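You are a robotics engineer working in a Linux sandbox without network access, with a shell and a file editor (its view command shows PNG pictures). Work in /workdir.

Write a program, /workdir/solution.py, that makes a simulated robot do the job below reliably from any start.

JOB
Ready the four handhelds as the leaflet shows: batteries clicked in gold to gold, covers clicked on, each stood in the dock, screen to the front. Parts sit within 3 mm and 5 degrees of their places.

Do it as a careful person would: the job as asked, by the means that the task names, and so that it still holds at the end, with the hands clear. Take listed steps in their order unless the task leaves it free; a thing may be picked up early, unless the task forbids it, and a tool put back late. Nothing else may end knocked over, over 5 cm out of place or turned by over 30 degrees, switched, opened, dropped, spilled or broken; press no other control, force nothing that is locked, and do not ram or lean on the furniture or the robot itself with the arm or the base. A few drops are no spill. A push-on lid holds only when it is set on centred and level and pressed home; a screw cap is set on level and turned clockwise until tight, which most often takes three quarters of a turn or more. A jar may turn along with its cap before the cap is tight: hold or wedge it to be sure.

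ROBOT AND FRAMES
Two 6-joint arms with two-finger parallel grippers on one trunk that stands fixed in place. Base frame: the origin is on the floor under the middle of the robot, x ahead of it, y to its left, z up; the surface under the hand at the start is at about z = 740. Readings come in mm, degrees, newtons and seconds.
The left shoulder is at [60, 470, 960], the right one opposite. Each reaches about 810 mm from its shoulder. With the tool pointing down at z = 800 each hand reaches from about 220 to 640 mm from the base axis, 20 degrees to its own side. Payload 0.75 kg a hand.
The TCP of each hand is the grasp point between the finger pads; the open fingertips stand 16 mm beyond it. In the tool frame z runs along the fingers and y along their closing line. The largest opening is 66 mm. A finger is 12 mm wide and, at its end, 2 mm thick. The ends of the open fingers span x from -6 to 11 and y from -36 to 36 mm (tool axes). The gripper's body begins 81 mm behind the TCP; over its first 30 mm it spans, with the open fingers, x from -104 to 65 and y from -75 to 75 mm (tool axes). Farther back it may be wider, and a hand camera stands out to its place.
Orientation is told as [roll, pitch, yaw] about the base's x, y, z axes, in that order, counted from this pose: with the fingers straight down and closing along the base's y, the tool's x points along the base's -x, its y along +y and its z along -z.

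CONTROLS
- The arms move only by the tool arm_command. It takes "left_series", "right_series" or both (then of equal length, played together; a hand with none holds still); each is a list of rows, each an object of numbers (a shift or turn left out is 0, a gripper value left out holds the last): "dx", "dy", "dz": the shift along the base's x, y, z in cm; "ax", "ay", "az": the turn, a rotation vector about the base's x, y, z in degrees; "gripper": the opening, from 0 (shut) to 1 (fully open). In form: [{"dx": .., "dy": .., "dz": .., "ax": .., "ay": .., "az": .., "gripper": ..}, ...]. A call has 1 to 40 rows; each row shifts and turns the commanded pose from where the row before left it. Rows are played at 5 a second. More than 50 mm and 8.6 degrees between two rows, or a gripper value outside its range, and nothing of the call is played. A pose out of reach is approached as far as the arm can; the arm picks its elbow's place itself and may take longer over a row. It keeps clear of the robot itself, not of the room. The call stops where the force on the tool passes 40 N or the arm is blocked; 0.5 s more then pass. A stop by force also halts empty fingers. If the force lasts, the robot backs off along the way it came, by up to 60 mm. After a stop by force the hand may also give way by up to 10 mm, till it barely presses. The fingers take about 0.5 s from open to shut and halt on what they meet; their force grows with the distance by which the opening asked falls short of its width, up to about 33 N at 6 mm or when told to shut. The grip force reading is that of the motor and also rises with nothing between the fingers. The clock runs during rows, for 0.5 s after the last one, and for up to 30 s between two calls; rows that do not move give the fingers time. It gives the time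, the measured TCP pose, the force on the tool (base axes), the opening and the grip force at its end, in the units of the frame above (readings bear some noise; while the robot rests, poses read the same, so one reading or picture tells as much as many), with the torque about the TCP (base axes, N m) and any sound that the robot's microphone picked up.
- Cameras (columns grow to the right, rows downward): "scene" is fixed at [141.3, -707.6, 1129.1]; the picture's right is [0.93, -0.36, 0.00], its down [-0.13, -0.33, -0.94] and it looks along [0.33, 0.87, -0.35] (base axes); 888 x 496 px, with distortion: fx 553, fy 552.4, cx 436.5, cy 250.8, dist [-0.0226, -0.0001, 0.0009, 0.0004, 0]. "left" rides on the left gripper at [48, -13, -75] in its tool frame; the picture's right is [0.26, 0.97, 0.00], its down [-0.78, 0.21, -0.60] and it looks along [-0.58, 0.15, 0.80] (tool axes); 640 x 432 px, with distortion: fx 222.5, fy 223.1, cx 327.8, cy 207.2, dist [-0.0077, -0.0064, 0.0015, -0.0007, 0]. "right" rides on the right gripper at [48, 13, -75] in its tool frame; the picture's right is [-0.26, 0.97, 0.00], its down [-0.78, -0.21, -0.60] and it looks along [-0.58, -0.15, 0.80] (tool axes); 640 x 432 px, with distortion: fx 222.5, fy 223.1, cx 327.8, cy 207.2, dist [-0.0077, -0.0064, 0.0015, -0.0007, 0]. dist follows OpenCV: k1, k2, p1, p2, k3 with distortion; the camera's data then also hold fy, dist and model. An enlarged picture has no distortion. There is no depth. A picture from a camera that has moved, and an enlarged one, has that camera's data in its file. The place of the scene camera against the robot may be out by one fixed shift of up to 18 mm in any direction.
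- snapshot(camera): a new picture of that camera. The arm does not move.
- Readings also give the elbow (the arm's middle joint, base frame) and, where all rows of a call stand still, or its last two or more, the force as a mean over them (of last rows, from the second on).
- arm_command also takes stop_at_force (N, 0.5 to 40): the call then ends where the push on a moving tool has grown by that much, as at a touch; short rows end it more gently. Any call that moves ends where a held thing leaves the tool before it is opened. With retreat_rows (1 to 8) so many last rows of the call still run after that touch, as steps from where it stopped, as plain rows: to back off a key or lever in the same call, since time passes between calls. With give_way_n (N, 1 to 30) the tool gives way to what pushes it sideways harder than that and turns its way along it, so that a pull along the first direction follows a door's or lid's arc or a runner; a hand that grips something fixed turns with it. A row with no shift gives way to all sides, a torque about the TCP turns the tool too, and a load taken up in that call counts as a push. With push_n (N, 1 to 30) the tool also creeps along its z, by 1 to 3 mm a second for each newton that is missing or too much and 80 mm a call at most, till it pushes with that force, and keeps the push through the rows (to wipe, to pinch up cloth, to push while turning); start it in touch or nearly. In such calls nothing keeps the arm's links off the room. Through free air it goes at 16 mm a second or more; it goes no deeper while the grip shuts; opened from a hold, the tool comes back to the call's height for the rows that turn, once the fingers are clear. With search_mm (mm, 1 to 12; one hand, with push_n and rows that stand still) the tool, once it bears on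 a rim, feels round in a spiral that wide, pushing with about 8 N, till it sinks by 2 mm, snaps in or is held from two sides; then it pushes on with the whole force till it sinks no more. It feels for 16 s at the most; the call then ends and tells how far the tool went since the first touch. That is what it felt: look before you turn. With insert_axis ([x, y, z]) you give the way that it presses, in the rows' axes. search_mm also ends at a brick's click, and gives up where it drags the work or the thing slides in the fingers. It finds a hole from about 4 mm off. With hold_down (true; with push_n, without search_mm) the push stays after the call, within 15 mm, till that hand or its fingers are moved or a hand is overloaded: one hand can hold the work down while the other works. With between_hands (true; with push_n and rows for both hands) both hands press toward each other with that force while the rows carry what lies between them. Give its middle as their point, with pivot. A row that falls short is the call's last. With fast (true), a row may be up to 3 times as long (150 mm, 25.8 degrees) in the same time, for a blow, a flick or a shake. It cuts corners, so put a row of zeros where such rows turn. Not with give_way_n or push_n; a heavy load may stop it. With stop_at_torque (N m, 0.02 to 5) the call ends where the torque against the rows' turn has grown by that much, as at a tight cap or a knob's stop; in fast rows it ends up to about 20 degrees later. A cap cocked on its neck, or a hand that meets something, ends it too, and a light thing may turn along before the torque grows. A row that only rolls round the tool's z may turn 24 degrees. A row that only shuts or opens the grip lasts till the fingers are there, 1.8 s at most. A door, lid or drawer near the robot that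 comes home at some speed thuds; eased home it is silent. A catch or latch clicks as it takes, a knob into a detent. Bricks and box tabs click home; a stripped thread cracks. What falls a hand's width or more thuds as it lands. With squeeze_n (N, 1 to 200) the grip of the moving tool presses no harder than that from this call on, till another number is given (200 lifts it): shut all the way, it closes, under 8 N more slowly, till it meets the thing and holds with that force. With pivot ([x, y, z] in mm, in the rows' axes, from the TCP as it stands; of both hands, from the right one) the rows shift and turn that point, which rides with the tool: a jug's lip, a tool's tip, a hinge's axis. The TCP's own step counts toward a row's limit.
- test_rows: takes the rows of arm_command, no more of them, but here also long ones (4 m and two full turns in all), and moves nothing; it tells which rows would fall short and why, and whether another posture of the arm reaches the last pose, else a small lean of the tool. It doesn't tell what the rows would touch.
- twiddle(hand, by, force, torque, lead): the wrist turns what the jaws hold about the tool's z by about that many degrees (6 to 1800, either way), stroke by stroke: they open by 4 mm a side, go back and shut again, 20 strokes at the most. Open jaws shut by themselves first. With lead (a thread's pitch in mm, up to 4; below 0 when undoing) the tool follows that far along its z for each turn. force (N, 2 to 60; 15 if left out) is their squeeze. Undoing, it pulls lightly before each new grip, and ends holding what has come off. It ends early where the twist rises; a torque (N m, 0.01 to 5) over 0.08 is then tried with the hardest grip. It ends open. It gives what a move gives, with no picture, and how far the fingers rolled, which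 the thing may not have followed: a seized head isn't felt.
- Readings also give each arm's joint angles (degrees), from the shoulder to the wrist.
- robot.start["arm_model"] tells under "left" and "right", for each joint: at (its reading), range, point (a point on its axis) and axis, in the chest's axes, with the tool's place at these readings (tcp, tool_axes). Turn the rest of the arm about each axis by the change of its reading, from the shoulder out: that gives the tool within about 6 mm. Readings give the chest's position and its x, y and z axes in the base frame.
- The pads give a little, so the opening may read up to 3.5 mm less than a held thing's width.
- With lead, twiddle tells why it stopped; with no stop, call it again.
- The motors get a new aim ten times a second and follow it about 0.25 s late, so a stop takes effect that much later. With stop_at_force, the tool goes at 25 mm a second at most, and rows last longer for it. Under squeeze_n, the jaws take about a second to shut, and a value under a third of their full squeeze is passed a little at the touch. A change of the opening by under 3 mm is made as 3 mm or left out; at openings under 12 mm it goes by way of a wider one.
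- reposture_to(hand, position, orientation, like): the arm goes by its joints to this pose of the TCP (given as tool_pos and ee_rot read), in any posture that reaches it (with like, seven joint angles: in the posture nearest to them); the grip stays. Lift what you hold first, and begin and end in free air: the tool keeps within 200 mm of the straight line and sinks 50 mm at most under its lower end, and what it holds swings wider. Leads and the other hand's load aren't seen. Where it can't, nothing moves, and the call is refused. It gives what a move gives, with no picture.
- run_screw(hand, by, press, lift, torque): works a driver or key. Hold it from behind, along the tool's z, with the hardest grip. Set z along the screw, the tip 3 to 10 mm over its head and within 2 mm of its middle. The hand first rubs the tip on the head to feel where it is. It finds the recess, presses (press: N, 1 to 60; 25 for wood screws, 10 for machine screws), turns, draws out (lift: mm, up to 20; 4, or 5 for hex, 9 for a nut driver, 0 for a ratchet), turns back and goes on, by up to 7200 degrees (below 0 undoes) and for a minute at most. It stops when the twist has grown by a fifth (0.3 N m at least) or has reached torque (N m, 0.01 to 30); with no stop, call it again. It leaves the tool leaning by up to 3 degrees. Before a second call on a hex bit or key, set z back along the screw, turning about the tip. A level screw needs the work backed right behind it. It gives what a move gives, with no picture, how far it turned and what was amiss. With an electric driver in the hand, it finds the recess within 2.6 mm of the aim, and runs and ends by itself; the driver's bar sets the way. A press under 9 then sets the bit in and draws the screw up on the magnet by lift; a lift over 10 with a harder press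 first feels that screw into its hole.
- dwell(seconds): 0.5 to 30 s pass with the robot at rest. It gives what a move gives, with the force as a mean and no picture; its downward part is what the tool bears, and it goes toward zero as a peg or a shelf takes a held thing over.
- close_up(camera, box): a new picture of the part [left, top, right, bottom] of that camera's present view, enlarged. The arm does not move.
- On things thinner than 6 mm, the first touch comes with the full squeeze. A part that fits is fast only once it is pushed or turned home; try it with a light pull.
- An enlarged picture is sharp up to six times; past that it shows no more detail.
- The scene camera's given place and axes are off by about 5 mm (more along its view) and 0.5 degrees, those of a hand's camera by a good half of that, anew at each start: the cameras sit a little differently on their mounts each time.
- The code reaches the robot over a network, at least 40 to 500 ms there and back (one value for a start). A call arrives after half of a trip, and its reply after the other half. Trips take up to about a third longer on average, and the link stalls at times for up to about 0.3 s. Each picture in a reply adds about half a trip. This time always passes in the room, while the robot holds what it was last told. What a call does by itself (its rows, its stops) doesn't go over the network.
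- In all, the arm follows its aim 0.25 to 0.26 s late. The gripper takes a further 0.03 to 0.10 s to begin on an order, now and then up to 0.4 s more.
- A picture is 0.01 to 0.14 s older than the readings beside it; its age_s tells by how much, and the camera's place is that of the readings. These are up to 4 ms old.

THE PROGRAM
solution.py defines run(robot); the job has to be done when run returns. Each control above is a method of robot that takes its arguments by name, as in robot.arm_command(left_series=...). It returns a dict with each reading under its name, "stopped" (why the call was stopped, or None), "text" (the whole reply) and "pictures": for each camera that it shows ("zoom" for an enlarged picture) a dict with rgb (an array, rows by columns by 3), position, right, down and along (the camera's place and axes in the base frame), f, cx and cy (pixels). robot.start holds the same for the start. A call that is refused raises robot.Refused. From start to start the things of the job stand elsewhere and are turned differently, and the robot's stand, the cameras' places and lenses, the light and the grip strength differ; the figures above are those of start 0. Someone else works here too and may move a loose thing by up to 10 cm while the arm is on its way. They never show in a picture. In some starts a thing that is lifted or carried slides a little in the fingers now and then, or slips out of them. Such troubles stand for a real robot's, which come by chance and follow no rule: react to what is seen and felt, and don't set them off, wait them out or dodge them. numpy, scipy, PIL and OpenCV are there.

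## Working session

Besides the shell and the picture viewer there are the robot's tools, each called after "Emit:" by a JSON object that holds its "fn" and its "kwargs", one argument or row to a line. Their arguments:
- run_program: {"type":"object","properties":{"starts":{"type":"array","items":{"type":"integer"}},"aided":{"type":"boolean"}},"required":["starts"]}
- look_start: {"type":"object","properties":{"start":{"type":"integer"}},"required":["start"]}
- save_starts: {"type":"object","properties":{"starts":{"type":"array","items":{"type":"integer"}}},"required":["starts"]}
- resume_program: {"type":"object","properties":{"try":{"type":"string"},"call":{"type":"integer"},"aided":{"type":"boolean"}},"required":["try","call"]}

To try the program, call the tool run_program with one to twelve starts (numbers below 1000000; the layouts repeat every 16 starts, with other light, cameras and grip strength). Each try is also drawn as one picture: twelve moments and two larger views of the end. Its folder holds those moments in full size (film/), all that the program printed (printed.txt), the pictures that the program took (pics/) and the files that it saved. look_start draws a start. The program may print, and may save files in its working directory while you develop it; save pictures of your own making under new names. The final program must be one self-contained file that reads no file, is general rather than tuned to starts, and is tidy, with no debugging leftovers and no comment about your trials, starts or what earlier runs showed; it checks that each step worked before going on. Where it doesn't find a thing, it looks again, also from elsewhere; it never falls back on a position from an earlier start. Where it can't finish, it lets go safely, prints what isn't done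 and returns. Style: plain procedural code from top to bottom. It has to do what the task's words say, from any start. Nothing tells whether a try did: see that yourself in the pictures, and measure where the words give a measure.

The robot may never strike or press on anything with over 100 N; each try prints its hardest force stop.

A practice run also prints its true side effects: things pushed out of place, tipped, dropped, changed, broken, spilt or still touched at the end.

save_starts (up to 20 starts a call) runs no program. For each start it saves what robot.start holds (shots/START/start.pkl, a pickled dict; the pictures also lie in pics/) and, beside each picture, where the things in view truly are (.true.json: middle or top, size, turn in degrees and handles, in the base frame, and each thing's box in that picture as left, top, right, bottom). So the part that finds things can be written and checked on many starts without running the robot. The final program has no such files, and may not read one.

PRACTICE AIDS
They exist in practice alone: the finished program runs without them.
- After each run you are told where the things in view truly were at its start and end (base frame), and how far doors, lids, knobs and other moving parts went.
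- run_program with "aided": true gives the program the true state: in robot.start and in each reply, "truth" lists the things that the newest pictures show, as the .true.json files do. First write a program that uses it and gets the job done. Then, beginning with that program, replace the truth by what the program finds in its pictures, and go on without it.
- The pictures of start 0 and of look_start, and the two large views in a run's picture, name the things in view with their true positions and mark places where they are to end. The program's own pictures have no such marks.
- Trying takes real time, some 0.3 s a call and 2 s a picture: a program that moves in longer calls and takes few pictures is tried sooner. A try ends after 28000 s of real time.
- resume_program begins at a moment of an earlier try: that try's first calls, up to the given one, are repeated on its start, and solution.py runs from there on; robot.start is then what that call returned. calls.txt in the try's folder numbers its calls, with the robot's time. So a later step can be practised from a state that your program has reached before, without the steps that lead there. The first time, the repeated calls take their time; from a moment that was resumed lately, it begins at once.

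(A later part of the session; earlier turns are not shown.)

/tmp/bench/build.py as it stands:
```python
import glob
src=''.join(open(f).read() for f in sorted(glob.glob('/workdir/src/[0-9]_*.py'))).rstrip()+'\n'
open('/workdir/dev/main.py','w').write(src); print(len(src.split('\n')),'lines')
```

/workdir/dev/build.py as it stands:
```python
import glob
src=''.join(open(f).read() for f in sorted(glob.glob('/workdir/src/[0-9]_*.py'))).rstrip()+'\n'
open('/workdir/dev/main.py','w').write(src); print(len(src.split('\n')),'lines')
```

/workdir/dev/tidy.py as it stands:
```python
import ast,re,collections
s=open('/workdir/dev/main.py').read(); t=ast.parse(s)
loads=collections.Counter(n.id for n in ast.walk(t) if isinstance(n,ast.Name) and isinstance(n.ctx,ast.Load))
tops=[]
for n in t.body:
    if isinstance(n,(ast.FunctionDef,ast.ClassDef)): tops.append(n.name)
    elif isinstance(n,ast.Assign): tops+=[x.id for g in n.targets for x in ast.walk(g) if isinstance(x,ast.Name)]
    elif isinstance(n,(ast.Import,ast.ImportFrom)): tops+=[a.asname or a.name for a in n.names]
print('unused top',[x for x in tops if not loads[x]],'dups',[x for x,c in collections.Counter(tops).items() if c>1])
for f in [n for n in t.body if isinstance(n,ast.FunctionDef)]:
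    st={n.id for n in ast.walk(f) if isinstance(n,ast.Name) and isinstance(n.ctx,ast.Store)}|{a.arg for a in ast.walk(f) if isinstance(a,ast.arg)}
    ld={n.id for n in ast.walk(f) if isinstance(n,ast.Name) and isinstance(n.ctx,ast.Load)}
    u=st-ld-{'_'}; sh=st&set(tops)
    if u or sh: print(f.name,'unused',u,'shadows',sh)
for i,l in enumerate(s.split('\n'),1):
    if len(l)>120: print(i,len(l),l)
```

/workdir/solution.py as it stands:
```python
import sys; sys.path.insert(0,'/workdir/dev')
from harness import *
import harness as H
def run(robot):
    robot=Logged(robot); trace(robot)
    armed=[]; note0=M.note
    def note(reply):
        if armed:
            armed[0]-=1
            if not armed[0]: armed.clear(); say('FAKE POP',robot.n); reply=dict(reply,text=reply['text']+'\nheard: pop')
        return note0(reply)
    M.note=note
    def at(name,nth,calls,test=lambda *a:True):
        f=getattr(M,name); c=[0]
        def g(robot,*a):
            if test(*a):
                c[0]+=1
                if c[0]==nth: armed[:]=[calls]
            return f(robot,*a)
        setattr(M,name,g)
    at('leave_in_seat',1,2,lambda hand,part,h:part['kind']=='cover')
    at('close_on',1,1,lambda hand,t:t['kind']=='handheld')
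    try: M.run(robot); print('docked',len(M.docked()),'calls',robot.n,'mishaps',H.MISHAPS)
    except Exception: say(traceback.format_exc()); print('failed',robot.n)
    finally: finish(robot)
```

```bash
cd /workdir && python3 dev/build.py && python3 dev/tidy.py; cp dev/main.py solution.py && cp dev/main.py dev/main_065.py && rm -rf dev/src_065 && cp -r src dev/src_065 && wc -l solution.py && python3 -c "import ast;ast.parse(open('solution.py').read())" && grep -n "open(\|pickle\|truth" solution.py | head
```

```text
1901 lines
unused top ['run'] dups []
1900 solution.py
```

```bash
cd /workdir && cat src/6_steps.py
```

```text
# ---------------------------------------------------------------- handling things

ON_TABLE = spread_of(5, 5, 3, 0.7, 0.7, 4)
ON_TOP = spread_of(5, 5, 4, 3, 3, 4)
STANDING = spread_of(7, 7, 3, 0.6, 0.6, 1.5)       # for the dock, which is taken to be level
NEARLY = spread_of(2, 2, 1.5, 0.5, 0.5, 1.5)
IN_FINGERS = spread_of(1.5, 3, 2.5, 5, 2, 2)
FROM_AFAR = spread_of(7, 7, 7, 2.5, 2.5, 2.5)      # for a thing that was last seen in another posture of the arms
RIM = {"battery": 5.0, "cover": 9.0}               # how far above its seat a part rests that has missed it
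DOCK_BIAS = 1.1                                    # the dock's dark edges make it look so much nearer than it is
AIMS = [(0, 0), (0, 0), (0.7, 0.7), (-0.7, -0.7), (0.7, -0.7), (-0.7, 0.7), (0, 0)]


def see(view, thing, spread):
    """Corrects the thing's pose from the view; tells whether it was found.

    A fit far from the expected pose has to be a clear one. The dock's dark back and a thing between the fingers
    show fewer of their edges.
    """
    fit = search(view, thing, spread)
    if not fit["good"]:
        wide = search(view, thing, 2.5 * spread)
        needed = 0.38 if thing["kind"] == "dock" else 0.5 if any(arm["held"] is thing for arm in ARMS.values()) else 1
        if wide["good"] and wide["share"] > 0.8 and wide["count"] > fit["count"]:
            fit = wide
        elif fit["count"] < 50 or fit["share"] < needed:
            return False
    thing["pose"] = fit["pose"]
    for hand, arm in ARMS.items():
        if arm["held"] is thing:
            arm["grasp"] = inv(thing["pose"]) @ tool_now(hand)
    return True


def inspect(robot, hand, thing=None, spread=None):
    """Looks at what the hand holds and at another thing, and corrects their poses."""
    sought = [pair for pair in ((ARMS[hand]["held"], IN_FINGERS), (thing, spread)) if pair[0]]
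    view = look_at(robot, hand, *[boxes_of(thing)[0] for thing, _ in sought])
    for thing, spread in sought:
        if not see(view, thing, spread):
            raise Mishap(f"the {thing['kind']} is not where it was")


def close_in(robot, hand, goal, back, gap):
    if not approach(robot, hand, goal, back, gap, stride=5):
        raise Mishap(f"something is in the way of the {hand} hand")


def holds(hand, thing):
    return abs(ARMS[hand]["width"] - SIZE[thing["kind"]][0] + 1) < 4


def close_on(robot, hand, thing):
    set_grip(robot, hand, 0)
    if not holds(hand, thing):
        set_grip(robot, hand, opening_for(thing))
        raise Mishap(f"the {hand} hand did not get hold of the {thing['kind']}")
    ARMS[hand].update(held=thing, grasp=inv(thing["pose"]) @ tool_now(hand))


def hover_over(robot, hand, thing, tool, width):
    """Brings the hand over a thing and corrects its pose. Only from so near is it plain which way round it lies."""
    park(robot, OTHER[hand])
    set_grip(robot, hand, width)
    travel(robot, hand, raised(thing["pose"] @ tool, HOVER))
    view, spread = look_at(robot, hand, boxes_of(thing)[0]), ON_TABLE if is_flat(thing) else ON_TOP
    found = see(view, thing, spread)
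    fits = [search(view, thing, spread, turn) for turn in (TURNS if thing["kind"] in PARTS else ENDS)]
    best = max(fits, key=worth)
    if best["share"] > 0.8 and worth(best) > 1.5 * fits[0]["merit"]:
        thing["pose"] = best["pose"]
        raise Mishap(f"the {thing['kind']} lies another way round")
    if not found and misses(thing) < 2:
        MISSES.append(thing["pose"])
        raise Mishap(f"the {thing['kind']} is not where it was")


def pick(robot, hand, thing, grasp):
    hover_over(robot, hand, thing, grasp, opening_for(thing))
    MISSES.append(thing["pose"])
    close_in(robot, hand, thing["pose"] @ grasp, UP, 22)
    inspect(robot, hand, thing, NEARLY)
    close_in(robot, hand, thing["pose"] @ grasp, UP, 0)
    close_on(robot, hand, thing)
    MISSES.pop()
    thing.update(on=None, origin=thing["pose"])
    back_off(robot, hand, UP * 35)
    inspect(robot, hand)


def let_go(robot, hand, back):
    """Eases the push, opens and draws back."""
    arm = ARMS[hand]
    back_off(robot, hand, np.zeros(3))
    set_grip(robot, hand, opening_for(arm["held"]))
    arm["held"] = None
    back_off(robot, hand, back * HOVER)


def lower(robot, hand, at):
    """Lowers what the hand holds until it rests; tells whether that is at this pose."""
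    ARMS[hand]["clicked"] = False
    goal = at @ ARMS[hand]["grasp"]
    if approach(robot, hand, goal, UP, 2):
        press(robot, hand, UP, 6)
    return offset_from(hand, goal, UP)[0] < 8


def set_down(robot, hand, spots):
    """Lays what the hand holds on the first of the spots that it reaches and finds empty, or else right below."""
    arm = ARMS[hand]
    thing = arm["held"]
    for spot in islice((spot for spot in spots if strain(hand, raised(spot @ arm["grasp"], 4), thing) < 12), 4):
        travel(robot, hand, raised(spot @ arm["grasp"], HOVER))
        if lower(robot, hand, spot):
            break
        back_off(robot, hand, UP * HOVER)
    else:
        lower(robot, hand, raised(thing["pose"], -clearance_now(hand)))
    let_go(robot, hand, UP)
    thing["pose"] = flat(thing, thing["pose"])


def drag(robot, hand, thing, touch, shift):
    """Presses the shut fingertips on the thing and slides it. One that lay askew may come to lie anyhow."""
    lay_flat = is_flat(thing)
    hover_over(robot, hand, thing, touch, OPEN)
    ARMS[hand]["clicked"] = False
    set_grip(robot, hand, 0)
    approach(robot, hand, thing["pose"] @ touch, UP, 2)
    press(robot, hand, UP, 7)
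    slide(robot, hand, shift)
    thing["pose"] = shifted(thing["pose"], shift)
    back_off(robot, hand, UP * HOVER)
    set_grip(robot, hand, OPEN)
    if lay_flat:
        inspect(robot, hand, thing, ON_TABLE * 2)
    else:
        survey(robot)


def bring(robot, hand, handheld, place, gap):
    """Brings the held part over a place on the handheld, to within the gap; gives the tool's pose at the place."""
    for spread, left in ((ON_TABLE, 10), (NEARLY, 0)):
        inspect(robot, hand, handheld, spread)
        goal = handheld["pose"] @ place @ ARMS[hand]["grasp"]
        if spare(hand, goal) < 1:
            raise Mishap(f"the {hand} hand cannot reach the handheld")
        approach(robot, hand, goal, UP, gap + left, stride=6)
    return goal


def leave_in_seat(robot, hand, part, handheld):
    """Lets the part go; if it has clicked and stayed in by then, it counts as one with the handheld."""
    part["on"] = handheld
    try:
        let_go(robot, hand, UP)
    finally:
        if ARMS[hand]["clicked"]:
            forget(part)
            handheld["parts"] = handheld["parts"] + [part["kind"]]
            CLICKED.append(part["kind"])


def fit_part(robot, hand, part, handheld, seat):
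    """Lowers the part into its seat, anew if it lands on the rim, and presses it until it clicks.

    A part that is in but does not click is left there, to be taken up with a better hold.
    """
    arm, kind = ARMS[hand], part["kind"]
    arm["clicked"] = False
    for x, y in AIMS:
        goal = bring(robot, hand, handheld, seat @ frame(x, y), RIM[kind] + 2)
        press(robot, hand, UP, 9)
        if arm["clicked"] or offset_from(hand, goal, UP)[0] < RIM[kind] / 2:
            break
        back_off(robot, hand, np.zeros(3))
        back_off(robot, hand, UP * 32)
    else:
        raise Mishap(f"the {kind} does not go into its seat")
    try:
        press(robot, hand, UP, 32)
    finally:
        leave_in_seat(robot, hand, part, handheld)
    inspect(robot, hand, handheld, ON_TABLE)


def hangs_on(robot, hand, part, handheld):
    """Whether the handheld has come up with the part that was lifted from it."""
    lifted = dict(handheld, pose=part["pose"] @ inv(part["origin"]) @ handheld["pose"])
    view = look_at(robot, hand, boxes_of(lifted)[0])
    return worth(search(view, lifted, IN_FINGERS)) > search(view, handheld, NEARLY)["merit"]


def move_part(robot, hand, grasp, part, handheld, place):
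    """Takes a part to its seat in the handheld, or to a rest on it. One that lifts a handheld has clicked unheard."""
    kind = part["kind"]
    pick(robot, hand, part, grasp)
    under = [other for other in needing(kind) if distance(part["origin"], other["pose"] @ SEAT[kind]) < 7]
    if under and hangs_on(robot, hand, part, under[0]):
        lower(robot, hand, part["origin"])
        ARMS[hand]["clicked"] = True
        leave_in_seat(robot, hand, part, under[0])
        return
    travel(robot, hand, raised(handheld["pose"] @ place @ ARMS[hand]["grasp"], 42))
    if any(angle(place, seat) < 1 for seat in seats(kind)):
        fit_part(robot, hand, part, handheld, place)
    else:
        bring(robot, hand, handheld, place, 3)
        lower(robot, hand, handheld["pose"] @ place)
        part["on"] = handheld
        let_go(robot, hand, UP)


def hand_over(robot, giver, grasp, slot=None):
    """The other hand takes the held thing by this grasp."""
    taker, thing = OTHER[giver], ARMS[giver]["held"]
    meeting = plan_meeting(giver, ARMS[giver]["grasp"], grasp, thing, slot)
    if meeting is None:
        raise Mishap("the hands cannot meet")
    travel(robot, giver, meeting @ ARMS[giver]["grasp"])
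    set_grip(robot, taker, OPEN)
    travel(robot, taker, thing["pose"] @ grasp @ frame(z=-68))
    for spread, gap in ((FROM_AFAR, 36), (NEARLY, 0)):
        inspect(robot, taker, thing, spread)
        goal = thing["pose"] @ grasp
        close_in(robot, taker, goal, -goal[:3, 2], gap)
    close_on(robot, taker, thing)
    let_go(robot, giver, -tool_now(giver)[:3, 2])
    park(robot, giver)
    inspect(robot, taker)


def turn_over(robot, hand, grasp, other_grasp, thing):
    """Passes a thing that lies upside down to the other hand, which lays it down the right way up."""
    pick(robot, hand, thing, grasp)
    hand_over(robot, hand, other_grasp)
    set_down(robot, OTHER[hand], free_spots(thing, frame(420, -200 * SIDE[hand])))
    survey(robot)


def check_whole(handheld):
    if handheld["parts"] != PARTS:
        raise Mishap("a part of the handheld has come loose")


def dock(robot, hand, slot):
    """Slides the held handheld down a cup and lets it lean on the rear wall."""
    arm, handheld, base = ARMS[hand], ARMS[hand]["held"], things("dock")[0]
    place = SLOTS[slot] @ frame(0, -74, 0.7 - DOCK_BIAS * face_of(arm["grasp"]), roll=-2.5) @ frame(0, 74)
    up = slot_pose(slot)[:3, 1]
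    travel(robot, hand, shifted(base["pose"] @ place @ arm["grasp"], up * (INSERTION + 10)))
    arm["clicked"] = False
    for _ in range(4):
        for gap in (46, 2):
            check_whole(handheld)
            inspect(robot, hand, base, STANDING)
            goal = base["pose"] @ place @ arm["grasp"]
            approach(robot, hand, goal, up, gap, stride=8)
        press(robot, hand, up, 6)
        if 2.5 < offset_from(hand, goal, up)[0] < 15:
            press(robot, hand, up, 14)
        inspect(robot, hand, base, STANDING)
        if stands_at(handheld, place, 4) and handheld["parts"] == PARTS:
            break
        back_off(robot, hand, up * (INSERTION + 5 - offset_from(hand, goal, up)[0]))
    else:
        raise Mishap("the handheld does not go into the dock")
    let_go(robot, hand, -tool_now(hand)[:3, 2])
    handheld["pose"] = slot_pose(slot) @ LEAN
    view = look_at(robot, hand, boxes_of(handheld)[0], boxes_of(base)[1 + slot])
    if not (see(view, base, STANDING) and see(view, handheld, AS_LEFT) and stands_at(handheld, SLOTS[slot] @ LEAN)):
        raise Mishap("the handheld does not stand properly in the dock")
    handheld["slot"] = slot


def move_handheld(robot, hand, grasp, other_grasp, handheld, target):
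    """Takes a handheld into a slot of the dock, or to a spot from which it can be docked."""
    pick(robot, hand, handheld, grasp)
    check_whole(handheld)
    if other_grasp is not None:
        hand_over(robot, hand, other_grasp, target)
        hand = OTHER[hand]
    if isinstance(target, int):
        dock(robot, hand, target)
    else:
        set_down(robot, hand, [target])


# ---------------------------------------------------------------- the job

ROUNDS = 16     # how often the table is looked over at the most
MOVES = 30      # how many moves are made at the most before it is looked over again


def withdraw(robot):
    """Gets both hands clear, and lays down what they still hold."""
    for hand, arm in sorted(ARMS.items(), key=lambda item: bool(item[1]["held"])):
        thing = arm["held"]
        if thing:
            set_grip(robot, hand, 0)
        if not (thing and holds(hand, thing)):
            arm["held"] = None
            if clearance_now(hand) < 25:
                back_off(robot, hand, -tool_now(hand)[:3, 2] * HOVER)
            forget(thing)
            park(robot, hand)
            continue
        if clearance_now(hand) < 15:
            back_off(robot, hand, (thing["pose"][:3, 1] if thing["pose"][2, 1] > 0.8 else UP) * HOVER)
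        face = thing["origin"]
        set_down(robot, hand, free_spots(thing, face if face[2, 2] * face_of(arm["grasp"]) > 0 else face @ OVER))


def next_move():
    """The step that brings the job on, with its arguments: batteries come first, then covers, then the dock."""
    for_parts = [(move_part, plan_part), (turn_over, plan_turn), (turn_over, plan_handheld_turn), (drag, plan_drag)]
    plans = [(step, plan, [kind]) for kind in PARTS for step, plan in for_parts]
    for step, plan, subject in plans + [(move_handheld, plan_handheld, []), (drag, plan_drag, ["handheld"])]:
        arguments = plan(*subject)
        if arguments:
            return step, arguments
    return None, None


def work(robot):
    """Goes on with the job for as long as a move can be found; tells whether any was made."""
    for count in range(MOVES):
        step, arguments = next_move()
        if not step:
            return count > 0
        step(robot, *arguments)
    return True


def report():
    """Prints what is not done."""
    for kind in PARTS:
        if CLICKED.count(kind) < COUNT:
            print(f"Not done: {COUNT - CLICKED.count(kind)} of the handhelds have no {kind} clicked in.")
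    if len(docked()) < COUNT:
        print(f"Not done: {COUNT - len(docked())} of the handhelds do not stand in the dock.")


def run(robot):
    start_arms(robot.start)
    for _ in range(ROUNDS):
        try:
            if THINGS:
                withdraw(robot)
            survey(robot)
            if not work(robot):
                break
        except (Mishap, robot.Refused) as mishap:
            print(f"Looking the table over again: {mishap}.")
    try:
        withdraw(robot)
    except (Mishap, robot.Refused) as mishap:
        print(f"The hands are not clear: {mishap}.")
    report()
```

Emit:
{"fn": "run_program", "kwargs": {
  "starts": [432,433,434,435,436,437,438,439],
  "aided": false
}}

```text
start 432: the program ran to its end; ended at 1310 s after 953 calls; force stops 0; side effects: none; picture: runs/065_start432/film.png
truly, at the start (base frame, mm): charging dock middle [588.0, 170.0, 771.0], turned 107.0 degrees; handheld middle [389.0, 276.0, 750.0], turned -90.0 degrees; handheld middle [365.0, 189.0, 750.0], turned -98.0 degrees; handheld middle [373.0, 78.0, 750.0], turned -81.0 degrees; handheld middle [351.0, -26.0, 750.0], turned -80.0 degrees; battery middle [681.0, 438.0, 747.0], turned -147.0 degrees; battery cover middle [340.0, -123.0, 746.0], turned 48.0 degrees; battery middle [568.0, 600.0, 747.0], turned 7.0 degrees; battery cover middle [356.0, -265.0, 746.0], turned -53.0 degrees; battery middle [402.0, 398.0, 747.0], turned -84.0 degrees; battery cover middle [504.0, -151.0, 746.0], turned -159.0 degrees; battery middle [356.0, 622.0, 747.0], turned 168.0 degrees; battery cover middle [598.0, -190.0, 746.0], turned -91.0 degrees
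truly, at the end (base frame, mm): charging dock middle [588.0, 170.0, 771.0], turned 107.0 degrees; handheld middle [534.0, 290.0, 838.0], turned -73.0 degrees; handheld middle [560.0, 207.0, 838.0], turned -73.0 degrees; handheld middle [587.0, 123.0, 838.0], turned -73.0 degrees; handheld middle [613.0, 40.0, 838.0], turned -73.0 degrees; battery middle [574.0, 119.0, 841.0], turned -73.0 degrees; battery cover middle [517.0, 285.0, 840.0], turned -73.0 degrees; battery middle [600.0, 36.0, 841.0], turned -73.0 degrees; battery cover middle [544.0, 201.0, 840.0], turned 107.0 degrees; battery middle [548.0, 203.0, 841.0], turned -73.0 degrees; battery cover middle [596.0, 34.0, 840.0], turned 107.0 degrees; battery middle [521.0, 287.0, 841.0], turned -73.0 degrees; battery cover middle [570.0, 117.0, 840.0], turned 108.0 degrees

start 433: the program ran to its end; ended at 1204 s after 933 calls; force stops 0; side effects: none; picture: runs/065_start433/film.png
truly, at the start (base frame, mm): charging dock middle [492.0, -13.0, 771.0], turned -98.0 degrees; handheld middle [283.0, 168.0, 750.0], turned -82.0 degrees; handheld middle [268.0, 69.0, 750.0], turned -97.0 degrees; handheld middle [267.0, -26.0, 750.0], turned -99.0 degrees; handheld middle [310.0, -139.0, 750.0], turned -91.0 degrees; battery middle [468.0, 310.0, 747.0], turned -147.0 degrees; battery cover middle [229.0, -252.0, 746.0], turned -73.0 degrees; battery middle [244.0, 254.0, 747.0], turned 115.0 degrees; battery cover middle [252.0, -338.0, 746.0], turned -74.0 degrees; battery middle [284.0, 331.0, 747.0], turned 124.0 degrees; battery cover middle [348.0, -226.0, 746.0], turned -89.0 degrees; battery middle [274.0, 429.0, 747.0], turned -49.0 degrees; battery cover middle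 [487.0, -328.0, 746.0], turned 40.0 degrees; leaflet middle [731.0, 87.0, 873.0], turned -78.0 degrees
truly, at the end (base frame, mm): charging dock middle [492.0, -13.0, 771.0], turned -98.0 degrees; handheld middle [489.0, -146.0, 838.0], turned 82.0 degrees; handheld middle [501.0, -60.0, 838.0], turned 82.0 degrees; handheld middle [513.0, 29.0, 838.0], turned 82.0 degrees; handheld middle [524.0, 116.0, 838.0], turned 82.0 degrees; battery middle [526.0, 27.0, 841.0], turned 82.0 degrees; battery cover middle [506.0, -149.0, 840.0], turned -98.0 degrees; battery middle [502.0, -148.0, 841.0], turned 82.0 degrees; battery middle [537.0, 114.0, 841.0], turned 82.0 degrees; battery cover middle [518.0, -62.0, 840.0], turned -98.0 degrees; battery middle [514.0, -61.0, 841.0], turned 82.0 degrees; battery cover middle [530.0, 27.0, 840.0], turned 82.0 degrees

start 434: the program ran to its end; ended at 1374 s after 1032 calls; force stops 0; side effects: none; picture: runs/065_start434/film.png
truly, at the start (base frame, mm): charging dock middle [557.0, 74.0, 771.0], turned -105.0 degrees; handheld middle [312.0, 230.0, 750.0], turned -82.0 degrees; handheld middle [296.0, 121.0, 750.0], turned -97.0 degrees; handheld middle [316.0, 12.0, 750.0], turned -88.0 degrees; handheld middle [313.0, -87.0, 750.0], turned -75.0 degrees; battery middle [335.0, 373.0, 747.0], turned -39.0 degrees; battery cover middle [298.0, -198.0, 746.0], turned 151.0 degrees; battery middle [454.0, 377.0, 747.0], turned -169.0 degrees; battery cover middle [415.0, -373.0, 746.0], turned -97.0 degrees; battery middle [546.0, 374.0, 747.0], turned 61.0 degrees; battery cover middle [532.0, -185.0, 746.0], turned -54.0 degrees; battery middle [374.0, 520.0, 747.0], turned 91.0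 degrees; battery cover middle [392.0, -266.0, 746.0], turned -100.0 degrees; leaflet middle [804.0, 3.0, 873.0], turned -80.0 degrees
truly, at the end (base frame, mm): charging dock middle [557.0, 74.0, 771.0], turned -105.0 degrees; handheld middle [537.0, -58.0, 838.0], turned 75.0 degrees; handheld middle [606.0, 197.0, 838.0], turned 75.0 degrees; handheld middle [560.0, 27.0, 838.0], turned 75.0 degrees; handheld middle [583.0, 112.0, 838.0], turned 75.0 degrees; battery middle [549.0, -62.0, 841.0], turned 75.0 degrees; battery cover middle [623.0, 192.0, 840.0], turned 75.0 degrees; battery middle [573.0, 24.0, 841.0], turned 75.0 degrees; battery cover middle [600.0, 108.0, 840.0], turned -105.0 degrees; battery middle [619.0, 193.0, 841.0], turned 75.0 degrees; battery cover middle [577.0, 23.0, 840.0], turned 75.0 degrees; battery middle [596.0, 109.0, 841.0], turned 75.0 degrees; battery cover middle [553.0, -63.0, 840.0], turned -105.0 degrees

start 435: the program ran to its end; ended at 1572 s after 1057 calls; force stops 0; side effects: none; picture: runs/065_start435/film.png
truly, at the start (base frame, mm): charging dock middle [534.0, -3.0, 771.0], turned -93.0 degrees; handheld middle [306.0, 141.0, 750.0], turned -61.0 degrees; handheld middle [339.0, 21.0, 750.0], turned -96.0 degrees; handheld middle [322.0, -69.0, 750.0], turned -87.0 degrees; handheld middle [354.0, -158.0, 750.0], turned 87.0 degrees; battery middle [283.0, 270.0, 747.0], turned 81.0 degrees; battery cover middle [269.0, -293.0, 746.0], turned 106.0 degrees; battery middle [345.0, 492.0, 747.0], turned -159.0 degrees; battery cover middle [340.0, -395.0, 746.0], turned -75.0 degrees; battery middle [559.0, 463.0, 747.0], turned 93.0 degrees; battery cover middle [522.0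, -251.0, 746.0], turned -77.0 degrees; battery middle [429.0, 273.0, 747.0], turned 137.0 degrees; battery cover middle [431.0, -325.0, 746.0], turned -84.0 degrees
truly, at the end (base frame, mm): charging dock middle [534.0, -3.0, 771.0], turned -93.0 degrees; handheld middle [541.0, -137.0, 838.0], turned 87.0 degrees; handheld middle [547.0, -49.0, 838.0], turned 87.0 degrees; handheld middle [552.0, 40.0, 838.0], turned 87.0 degrees; handheld middle [557.0, 128.0, 838.0], turned 87.0 degrees; battery middle [555.0, -138.0, 841.0], turned 87.0 degrees; battery cover middle [564.0, -50.0, 840.0], turned 87.0 degrees; battery middle [565.0, 39.0, 841.0], turned 87.0 degrees; battery cover middle [559.0, -138.0, 840.0], turned -93.0 degrees; battery cover middle [569.0, 39.0, 840.0], turned -93.0 degrees; battery middle [570.0, 127.0, 841.0], turned 87.0 degrees; battery cover middle [575.0, 126.0, 840.0], turned -93.0 degrees
Looking the table over again: the left hand was stopped: stopped in row 8 (left hand): the held thing left the tool; the commanded pose is now the measured one.

start 436: the program ran to its end; ended at 1244 s after 1107 calls; force stops 0; side effects: none; picture: runs/065_start436/film.png
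truly, at the start (base frame, mm): charging dock middle [507.0, 63.0, 771.0], turned -77.0 degrees; handheld middle [291.0, 213.0, 750.0], turned -91.0 degrees; handheld middle [277.0, 121.0, 750.0], turned -83.0 degrees; handheld middle [291.0, 37.0, 750.0], turned -88.0 degrees; handheld middle [281.0, -106.0, 750.0], turned -86.0 degrees; battery middle [285.0, 326.0, 747.0], turned -128.0 degrees; battery cover middle [273.0, -211.0, 746.0], turned -87.0 degrees; battery middle [463.0, 433.0, 747.0], turned -112.0 degrees; battery cover middle [397.0, -365.0, 746.0], turned -116.0 degrees; battery middle [512.0, 310.0, 747.0], turned 67.0 degrees; battery cover middle [414.0, -188.0, 746.0], turned -113.0 degrees; battery middle [244.0, 508.0, 747.0], turned 144.0 degrees; battery cover middle [389.0, -285.0, 746.0], turned -90.0 degrees
truly, at the end (base frame, mm): charging dock middle [507.0, 63.0, 771.0], turned -77.0 degrees; handheld middle [531.0, 23.0, 838.0], turned 103.0 degrees; handheld middle [492.0, 194.0, 838.0], turned 103.0 degrees; handheld middle [551.0, -63.0, 838.0], turned 103.0 degrees; handheld middle [512.0, 109.0, 838.0], turned 103.0 degrees; battery middle [564.0, -60.0, 841.0], turned 103.0 degrees; battery middle [505.0, 197.0, 841.0], turned 103.0 degrees; battery middle [544.0, 26.0, 841.0], turned 103.0 degrees; battery cover middle [509.0, 198.0, 840.0], turned -77.0 degrees; battery middle [524.0, 112.0, 841.0], turned 103.0 degrees; battery cover middle [548.0, 27.0, 840.0], turned -77.0 degrees
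Looking the table over again: the right hand was stopped: stopped in row 4 (right hand): the held thing left the tool; the commanded pose is now the measured one.

start 437: the program ran to its end; ended at 1243 s after 1050 calls; force stops 0; side effects: none; picture: runs/065_start437/film.png
truly, at the start (base frame, mm): charging dock middle [560.0, 0.0, 771.0], turned -86.0 degrees; handheld middle [359.0, 168.0, 750.0], turned -88.0 degrees; handheld middle [304.0, 86.0, 750.0], turned -86.0 degrees; handheld middle [313.0, -15.0, 750.0], turned -106.0 degrees; handheld middle [320.0, -112.0, 750.0], turned -94.0 degrees; battery middle [407.0, 264.0, 747.0], turned -5.0 degrees; battery cover middle [278.0, -249.0, 746.0], turned -70.0 degrees; battery middle [544.0, 346.0, 747.0], turned -151.0 degrees; battery cover middle [335.0, -364.0, 746.0], turned -99.0 degrees; battery middle [289.0, 343.0, 747.0], turned 77.0 degrees; battery cover middle [432.0, -207.0, 746.0], turned -164.0 degrees; battery middle [391.0, 497.0, 747.0], turned -179.0 degrees; battery cover middle [434.0, -355.0, 746.0], turned -75.0 degrees
truly, at the end (base frame, mm): charging dock middle [560.0, 0.0, 771.0], turned -86.0 degrees; handheld middle [586.0, -131.0, 838.0], turned 94.0 degrees; handheld middle [579.0, -43.0, 838.0], turned 94.0 degrees; handheld middle [572.0, 44.0, 838.0], turned 94.0 degrees; handheld middle [565.0, 132.0, 838.0], turned 94.0 degrees; battery middle [599.0, -130.0, 841.0], turned 94.0 degrees; battery cover middle [583.0, 134.0, 840.0], turned 94.0 degrees; battery middle [592.0, -42.0, 841.0], turned 94.0 degrees; battery cover middle [596.0, -42.0, 840.0], turned 94.0 degrees; battery middle [578.0, 134.0, 841.0], turned 94.0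 degrees; battery cover middle [603.0, -130.0, 840.0], turned -86.0 degrees; battery middle [585.0, 45.0, 841.0], turned 94.0 degrees; battery cover middle [589.0, 46.0, 840.0], turned -86.0 degrees

start 438: the program ran to its end; ended at 1179 s after 1031 calls; force stops 0; side effects: none; picture: runs/065_start438/film.png
truly, at the start (base frame, mm): charging dock middle [544.0, 43.0, 771.0], turned -103.0 degrees; handheld middle [329.0, 202.0, 750.0], turned -112.0 degrees; handheld middle [305.0, 56.0, 750.0], turned -89.0 degrees; handheld middle [348.0, -35.0, 750.0], turned -91.0 degrees; handheld middle [346.0, -112.0, 750.0], turned -91.0 degrees; battery middle [256.0, 326.0, 747.0], turned 13.0 degrees; battery cover middle [283.0, -225.0, 746.0], turned 94.0 degrees; battery middle [421.0, 497.0, 747.0], turned -75.0 degrees; battery cover middle [312.0, -324.0, 746.0], turned -75.0 degrees; battery middle [633.0, 302.0, 747.0], turned 84.0 degrees; battery cover middle [377.0, -218.0, 746.0], turned -94.0 degrees; battery middle [369.0, 329.0, 747.0], turned -180.0 degrees; battery cover middle [478.0, -209.0, 746.0], turned -56.0 degrees
truly, at the end (base frame, mm): charging dock middle [544.0, 43.0, 771.0], turned -103.0 degrees; handheld middle [529.0, -89.0, 838.0], turned 77.0 degrees; handheld middle [549.0, -2.0, 838.0], turned 77.0 degrees; handheld middle [590.0, 169.0, 838.0], turned 77.0 degrees; handheld middle [569.0, 83.0, 838.0], turned 77.0 degrees; battery middle [602.0, 166.0, 841.0], turned 77.0 degrees; battery cover middle [566.0, -6.0, 840.0], turned 77.0 degrees; battery middle [562.0, -5.0, 841.0], turned 77.0 degrees; battery cover middle [606.0, 165.0, 840.0], turned -103.0 degrees; battery middle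 [542.0, -92.0, 841.0], turned 77.0 degrees; battery cover middle [586.0, 79.0, 840.0], turned -103.0 degrees; battery middle [582.0, 80.0, 841.0], turned 77.0 degrees; battery cover middle [546.0, -93.0, 840.0], turned -103.0 degrees
Looking the table over again: the left hand was stopped: stopped in row 1 (left hand): the held thing left the tool; the commanded pose is now the measured one.

start 439: the program ran to its end; ended at 1533 s after 1064 calls; force stops 0; side effects: none; picture: runs/065_start439/film.png
truly, at the start (base frame, mm): charging dock middle [536.0, 6.0, 771.0], turned -103.0 degrees; handheld middle [299.0, 143.0, 750.0], turned -85.0 degrees; handheld middle [325.0, 11.0, 750.0], turned -95.0 degrees; handheld middle [317.0, -70.0, 750.0], turned -90.0 degrees; handheld middle [328.0, -156.0, 750.0], turned -96.0 degrees; battery middle [526.0, 388.0, 747.0], turned -149.0 degrees; battery cover middle [300.0, -296.0, 746.0], turned -99.0 degrees; battery middle [299.0, 361.0, 747.0], turned 27.0 degrees; battery cover middle [316.0, -422.0, 746.0], turned -63.0 degrees; battery middle [438.0, 264.0, 747.0], turned 129.0 degrees; battery cover middle [560.0, -255.0, 746.0], turned -96.0 degrees; battery middle [322.0, 213.0, 747.0], turned 83.0 degrees; battery cover middle [555.0, -391.0, 746.0], turned -91.0 degrees
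truly, at the end (base frame, mm): charging dock middle [536.0, 6.0, 771.0], turned -103.0 degrees; handheld middle [521.0, -126.0, 838.0], turned 77.0 degrees; handheld middle [541.0, -40.0, 838.0], turned 77.0 degrees; handheld middle [580.0, 132.0, 838.0], turned 77.0 degrees; handheld middle [560.0, 46.0, 838.0], turned 77.0 degrees; battery middle [553.0, -43.0, 841.0], turned 77.0 degrees; battery cover middle [597.0, 128.0, 840.0], turned -103.0 degrees; battery middle [593.0, 129.0, 841.0], turned 77.0 degrees; battery cover middle [537.0, -130.0, 840.0], turned -103.0 degrees; battery middle [573.0, 43.0, 841.0], turned 77.0 degrees; battery cover middle [557.0, -44.0, 840.0], turned 77.0 degrees; battery middle [533.0, -129.0, 841.0], turned 77.0 degrees; battery cover middle [577.0, 42.0, 840.0], turned -103.0 degrees
```

```bash
cd /workdir && python3 dev/ends.py 065 && grep -l "Not done\|not clear" runs/065_*/printed.txt; cat runs/065_*/printed.txt; ls runs/065_start436; cat dev/ends.py; cat dev/lastviews.py
```

```text
Looking the table over again: the left hand was stopped: stopped in row 8 (left hand): the held thing left the tool; the commanded pose is now the measured one.
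Looking the table over again: the right hand was stopped: stopped in row 4 (right hand): the held thing left the tool; the commanded pose is now the measured one.
Looking the table over again: the left hand was stopped: stopped in row 1 (left hand): the held thing left the tool; the commanded pose is now the measured one.
calls.txt
film
film.png
pics
printed.txt
solution.py
"""end views of several tries in one picture: ends.py prefix"""
import sys,glob,cv2,numpy as np
ims=[]
for f in sorted(glob.glob('/workdir/runs/%s_*/film.png'%sys.argv[1])):
    im=cv2.imread(f); t=im[410:590,960:1280]
    g=sorted(glob.glob(f[:-4]+'/11*'))
    t=cv2.imread(g[0])[21:378] if g else t
    t=cv2.resize(t,(640,358),interpolation=cv2.INTER_CUBIC); cv2.putText(t,f.split('/')[-2],(5,345),0,0.7,(0,0,255),2); ims.append(t)
while len(ims)%3: ims.append(0*ims[0])
cv2.imwrite('/workdir/dev/ends_%s.png'%sys.argv[1],np.vstack([np.hstack(ims[i:i+3]) for i in range(0,len(ims),3)]))
import sys,glob,os,cv2,numpy as np
f=sys.argv[1]
fs=sorted(glob.glob('/workdir/runs/%s/pics/*_zoom.png'%f),key=lambda f:int(os.path.basename(f).split('_')[0]))[-14:]
ims=[]
for i,x in enumerate(fs):
    im=cv2.resize(cv2.imread(x),(480,286)); cv2.putText(im,str(i),(5,25),0,0.8,(0,0,255),2); ims.append(im)
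ims+=[0*ims[0]]*2
cv2.imwrite('/workdir/dev/last_%s.png'%f,np.vstack([np.hstack(ims[i:i+4]) for i in range(0,16,4)]))
```

View /workdir/dev/ends_065.png

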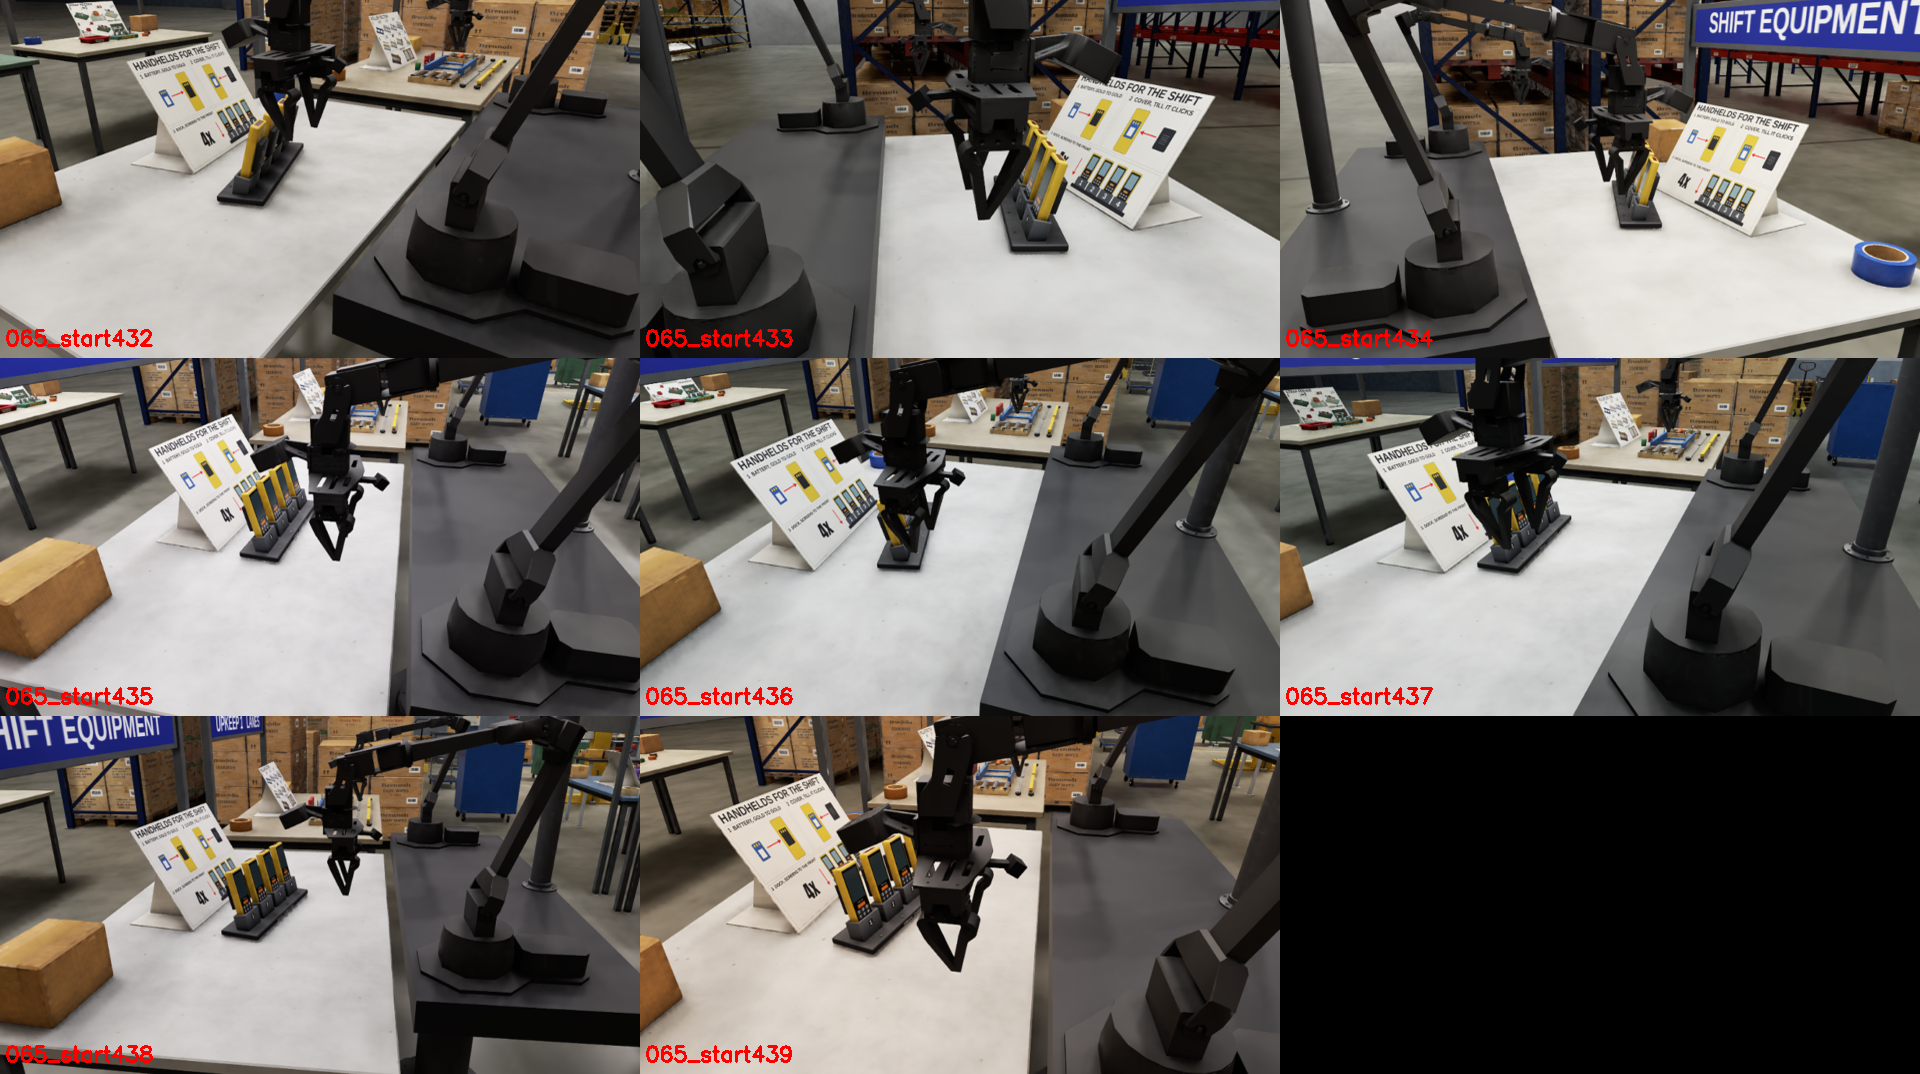

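```bash
cd /workdir && for d in runs/065_*; do echo $d; grep -o "heard: [a-z ,]*" $d/calls.txt | sort | uniq -c; done; head -5 runs/065_start436/calls.txt; python3 dev/lastviews.py 065_start436
```

```text
runs/065_start432
runs/065_start433
runs/065_start434
runs/065_start435
runs/065_start436
runs/065_start437
runs/065_start438
runs/065_start439
1 2.4 s arm_command
2 3.2 s reposture_to
3 4.1 s arm_command
4 7.1 s arm_command
5 7.9 s reposture_to
```

View /workdir/runs/065_start436/film.png

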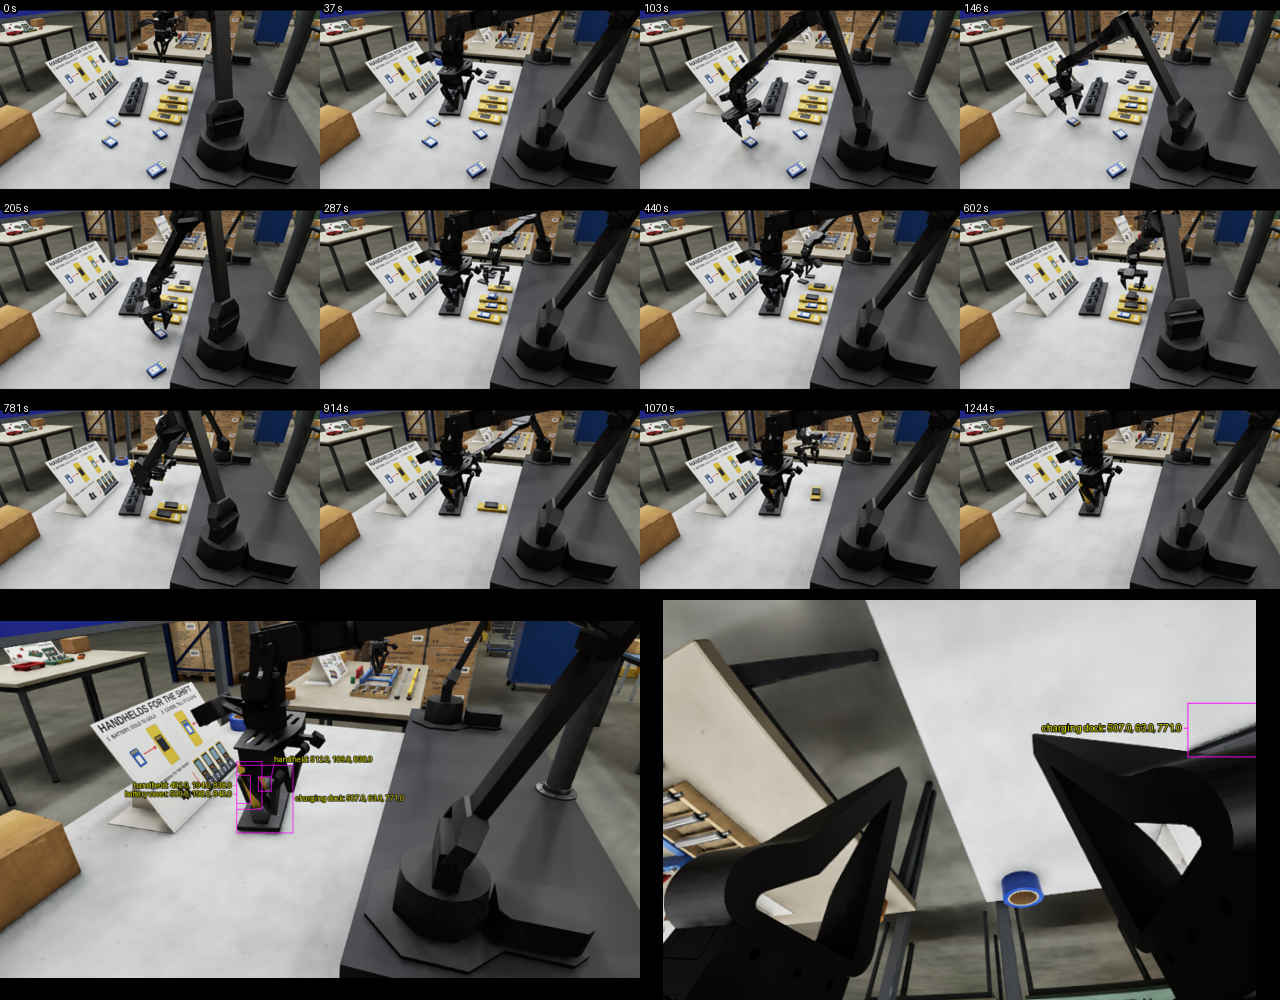

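```bash
cd /workdir && python3 dev/lastviews.py 065_start433 && python3 dev/lastviews.py 065_start435 && ls runs/065_start436/pics | wc -l && ls runs/065_start436/pics | sort -n | tail -30
```

```text
316
1116_zoom.json
1116_zoom.png
1121_zoom.json
1121_zoom.png
1125_zoom.json
1125_zoom.png
1128_zoom.json
1128_zoom.png
1131_zoom.json
1131_zoom.png
1134_zoom.json
1134_zoom.png
1137_zoom.json
1137_zoom.png
1140_zoom.json
1140_zoom.png
1145_zoom.json
1145_zoom.png
1148_zoom.json
1148_zoom.png
1151_zoom.json
1151_zoom.png
1154_zoom.json
1154_zoom.png
1157_zoom.json
1157_zoom.png
1160_zoom.json
1160_zoom.png
1163_zoom.json
1163_zoom.png
```

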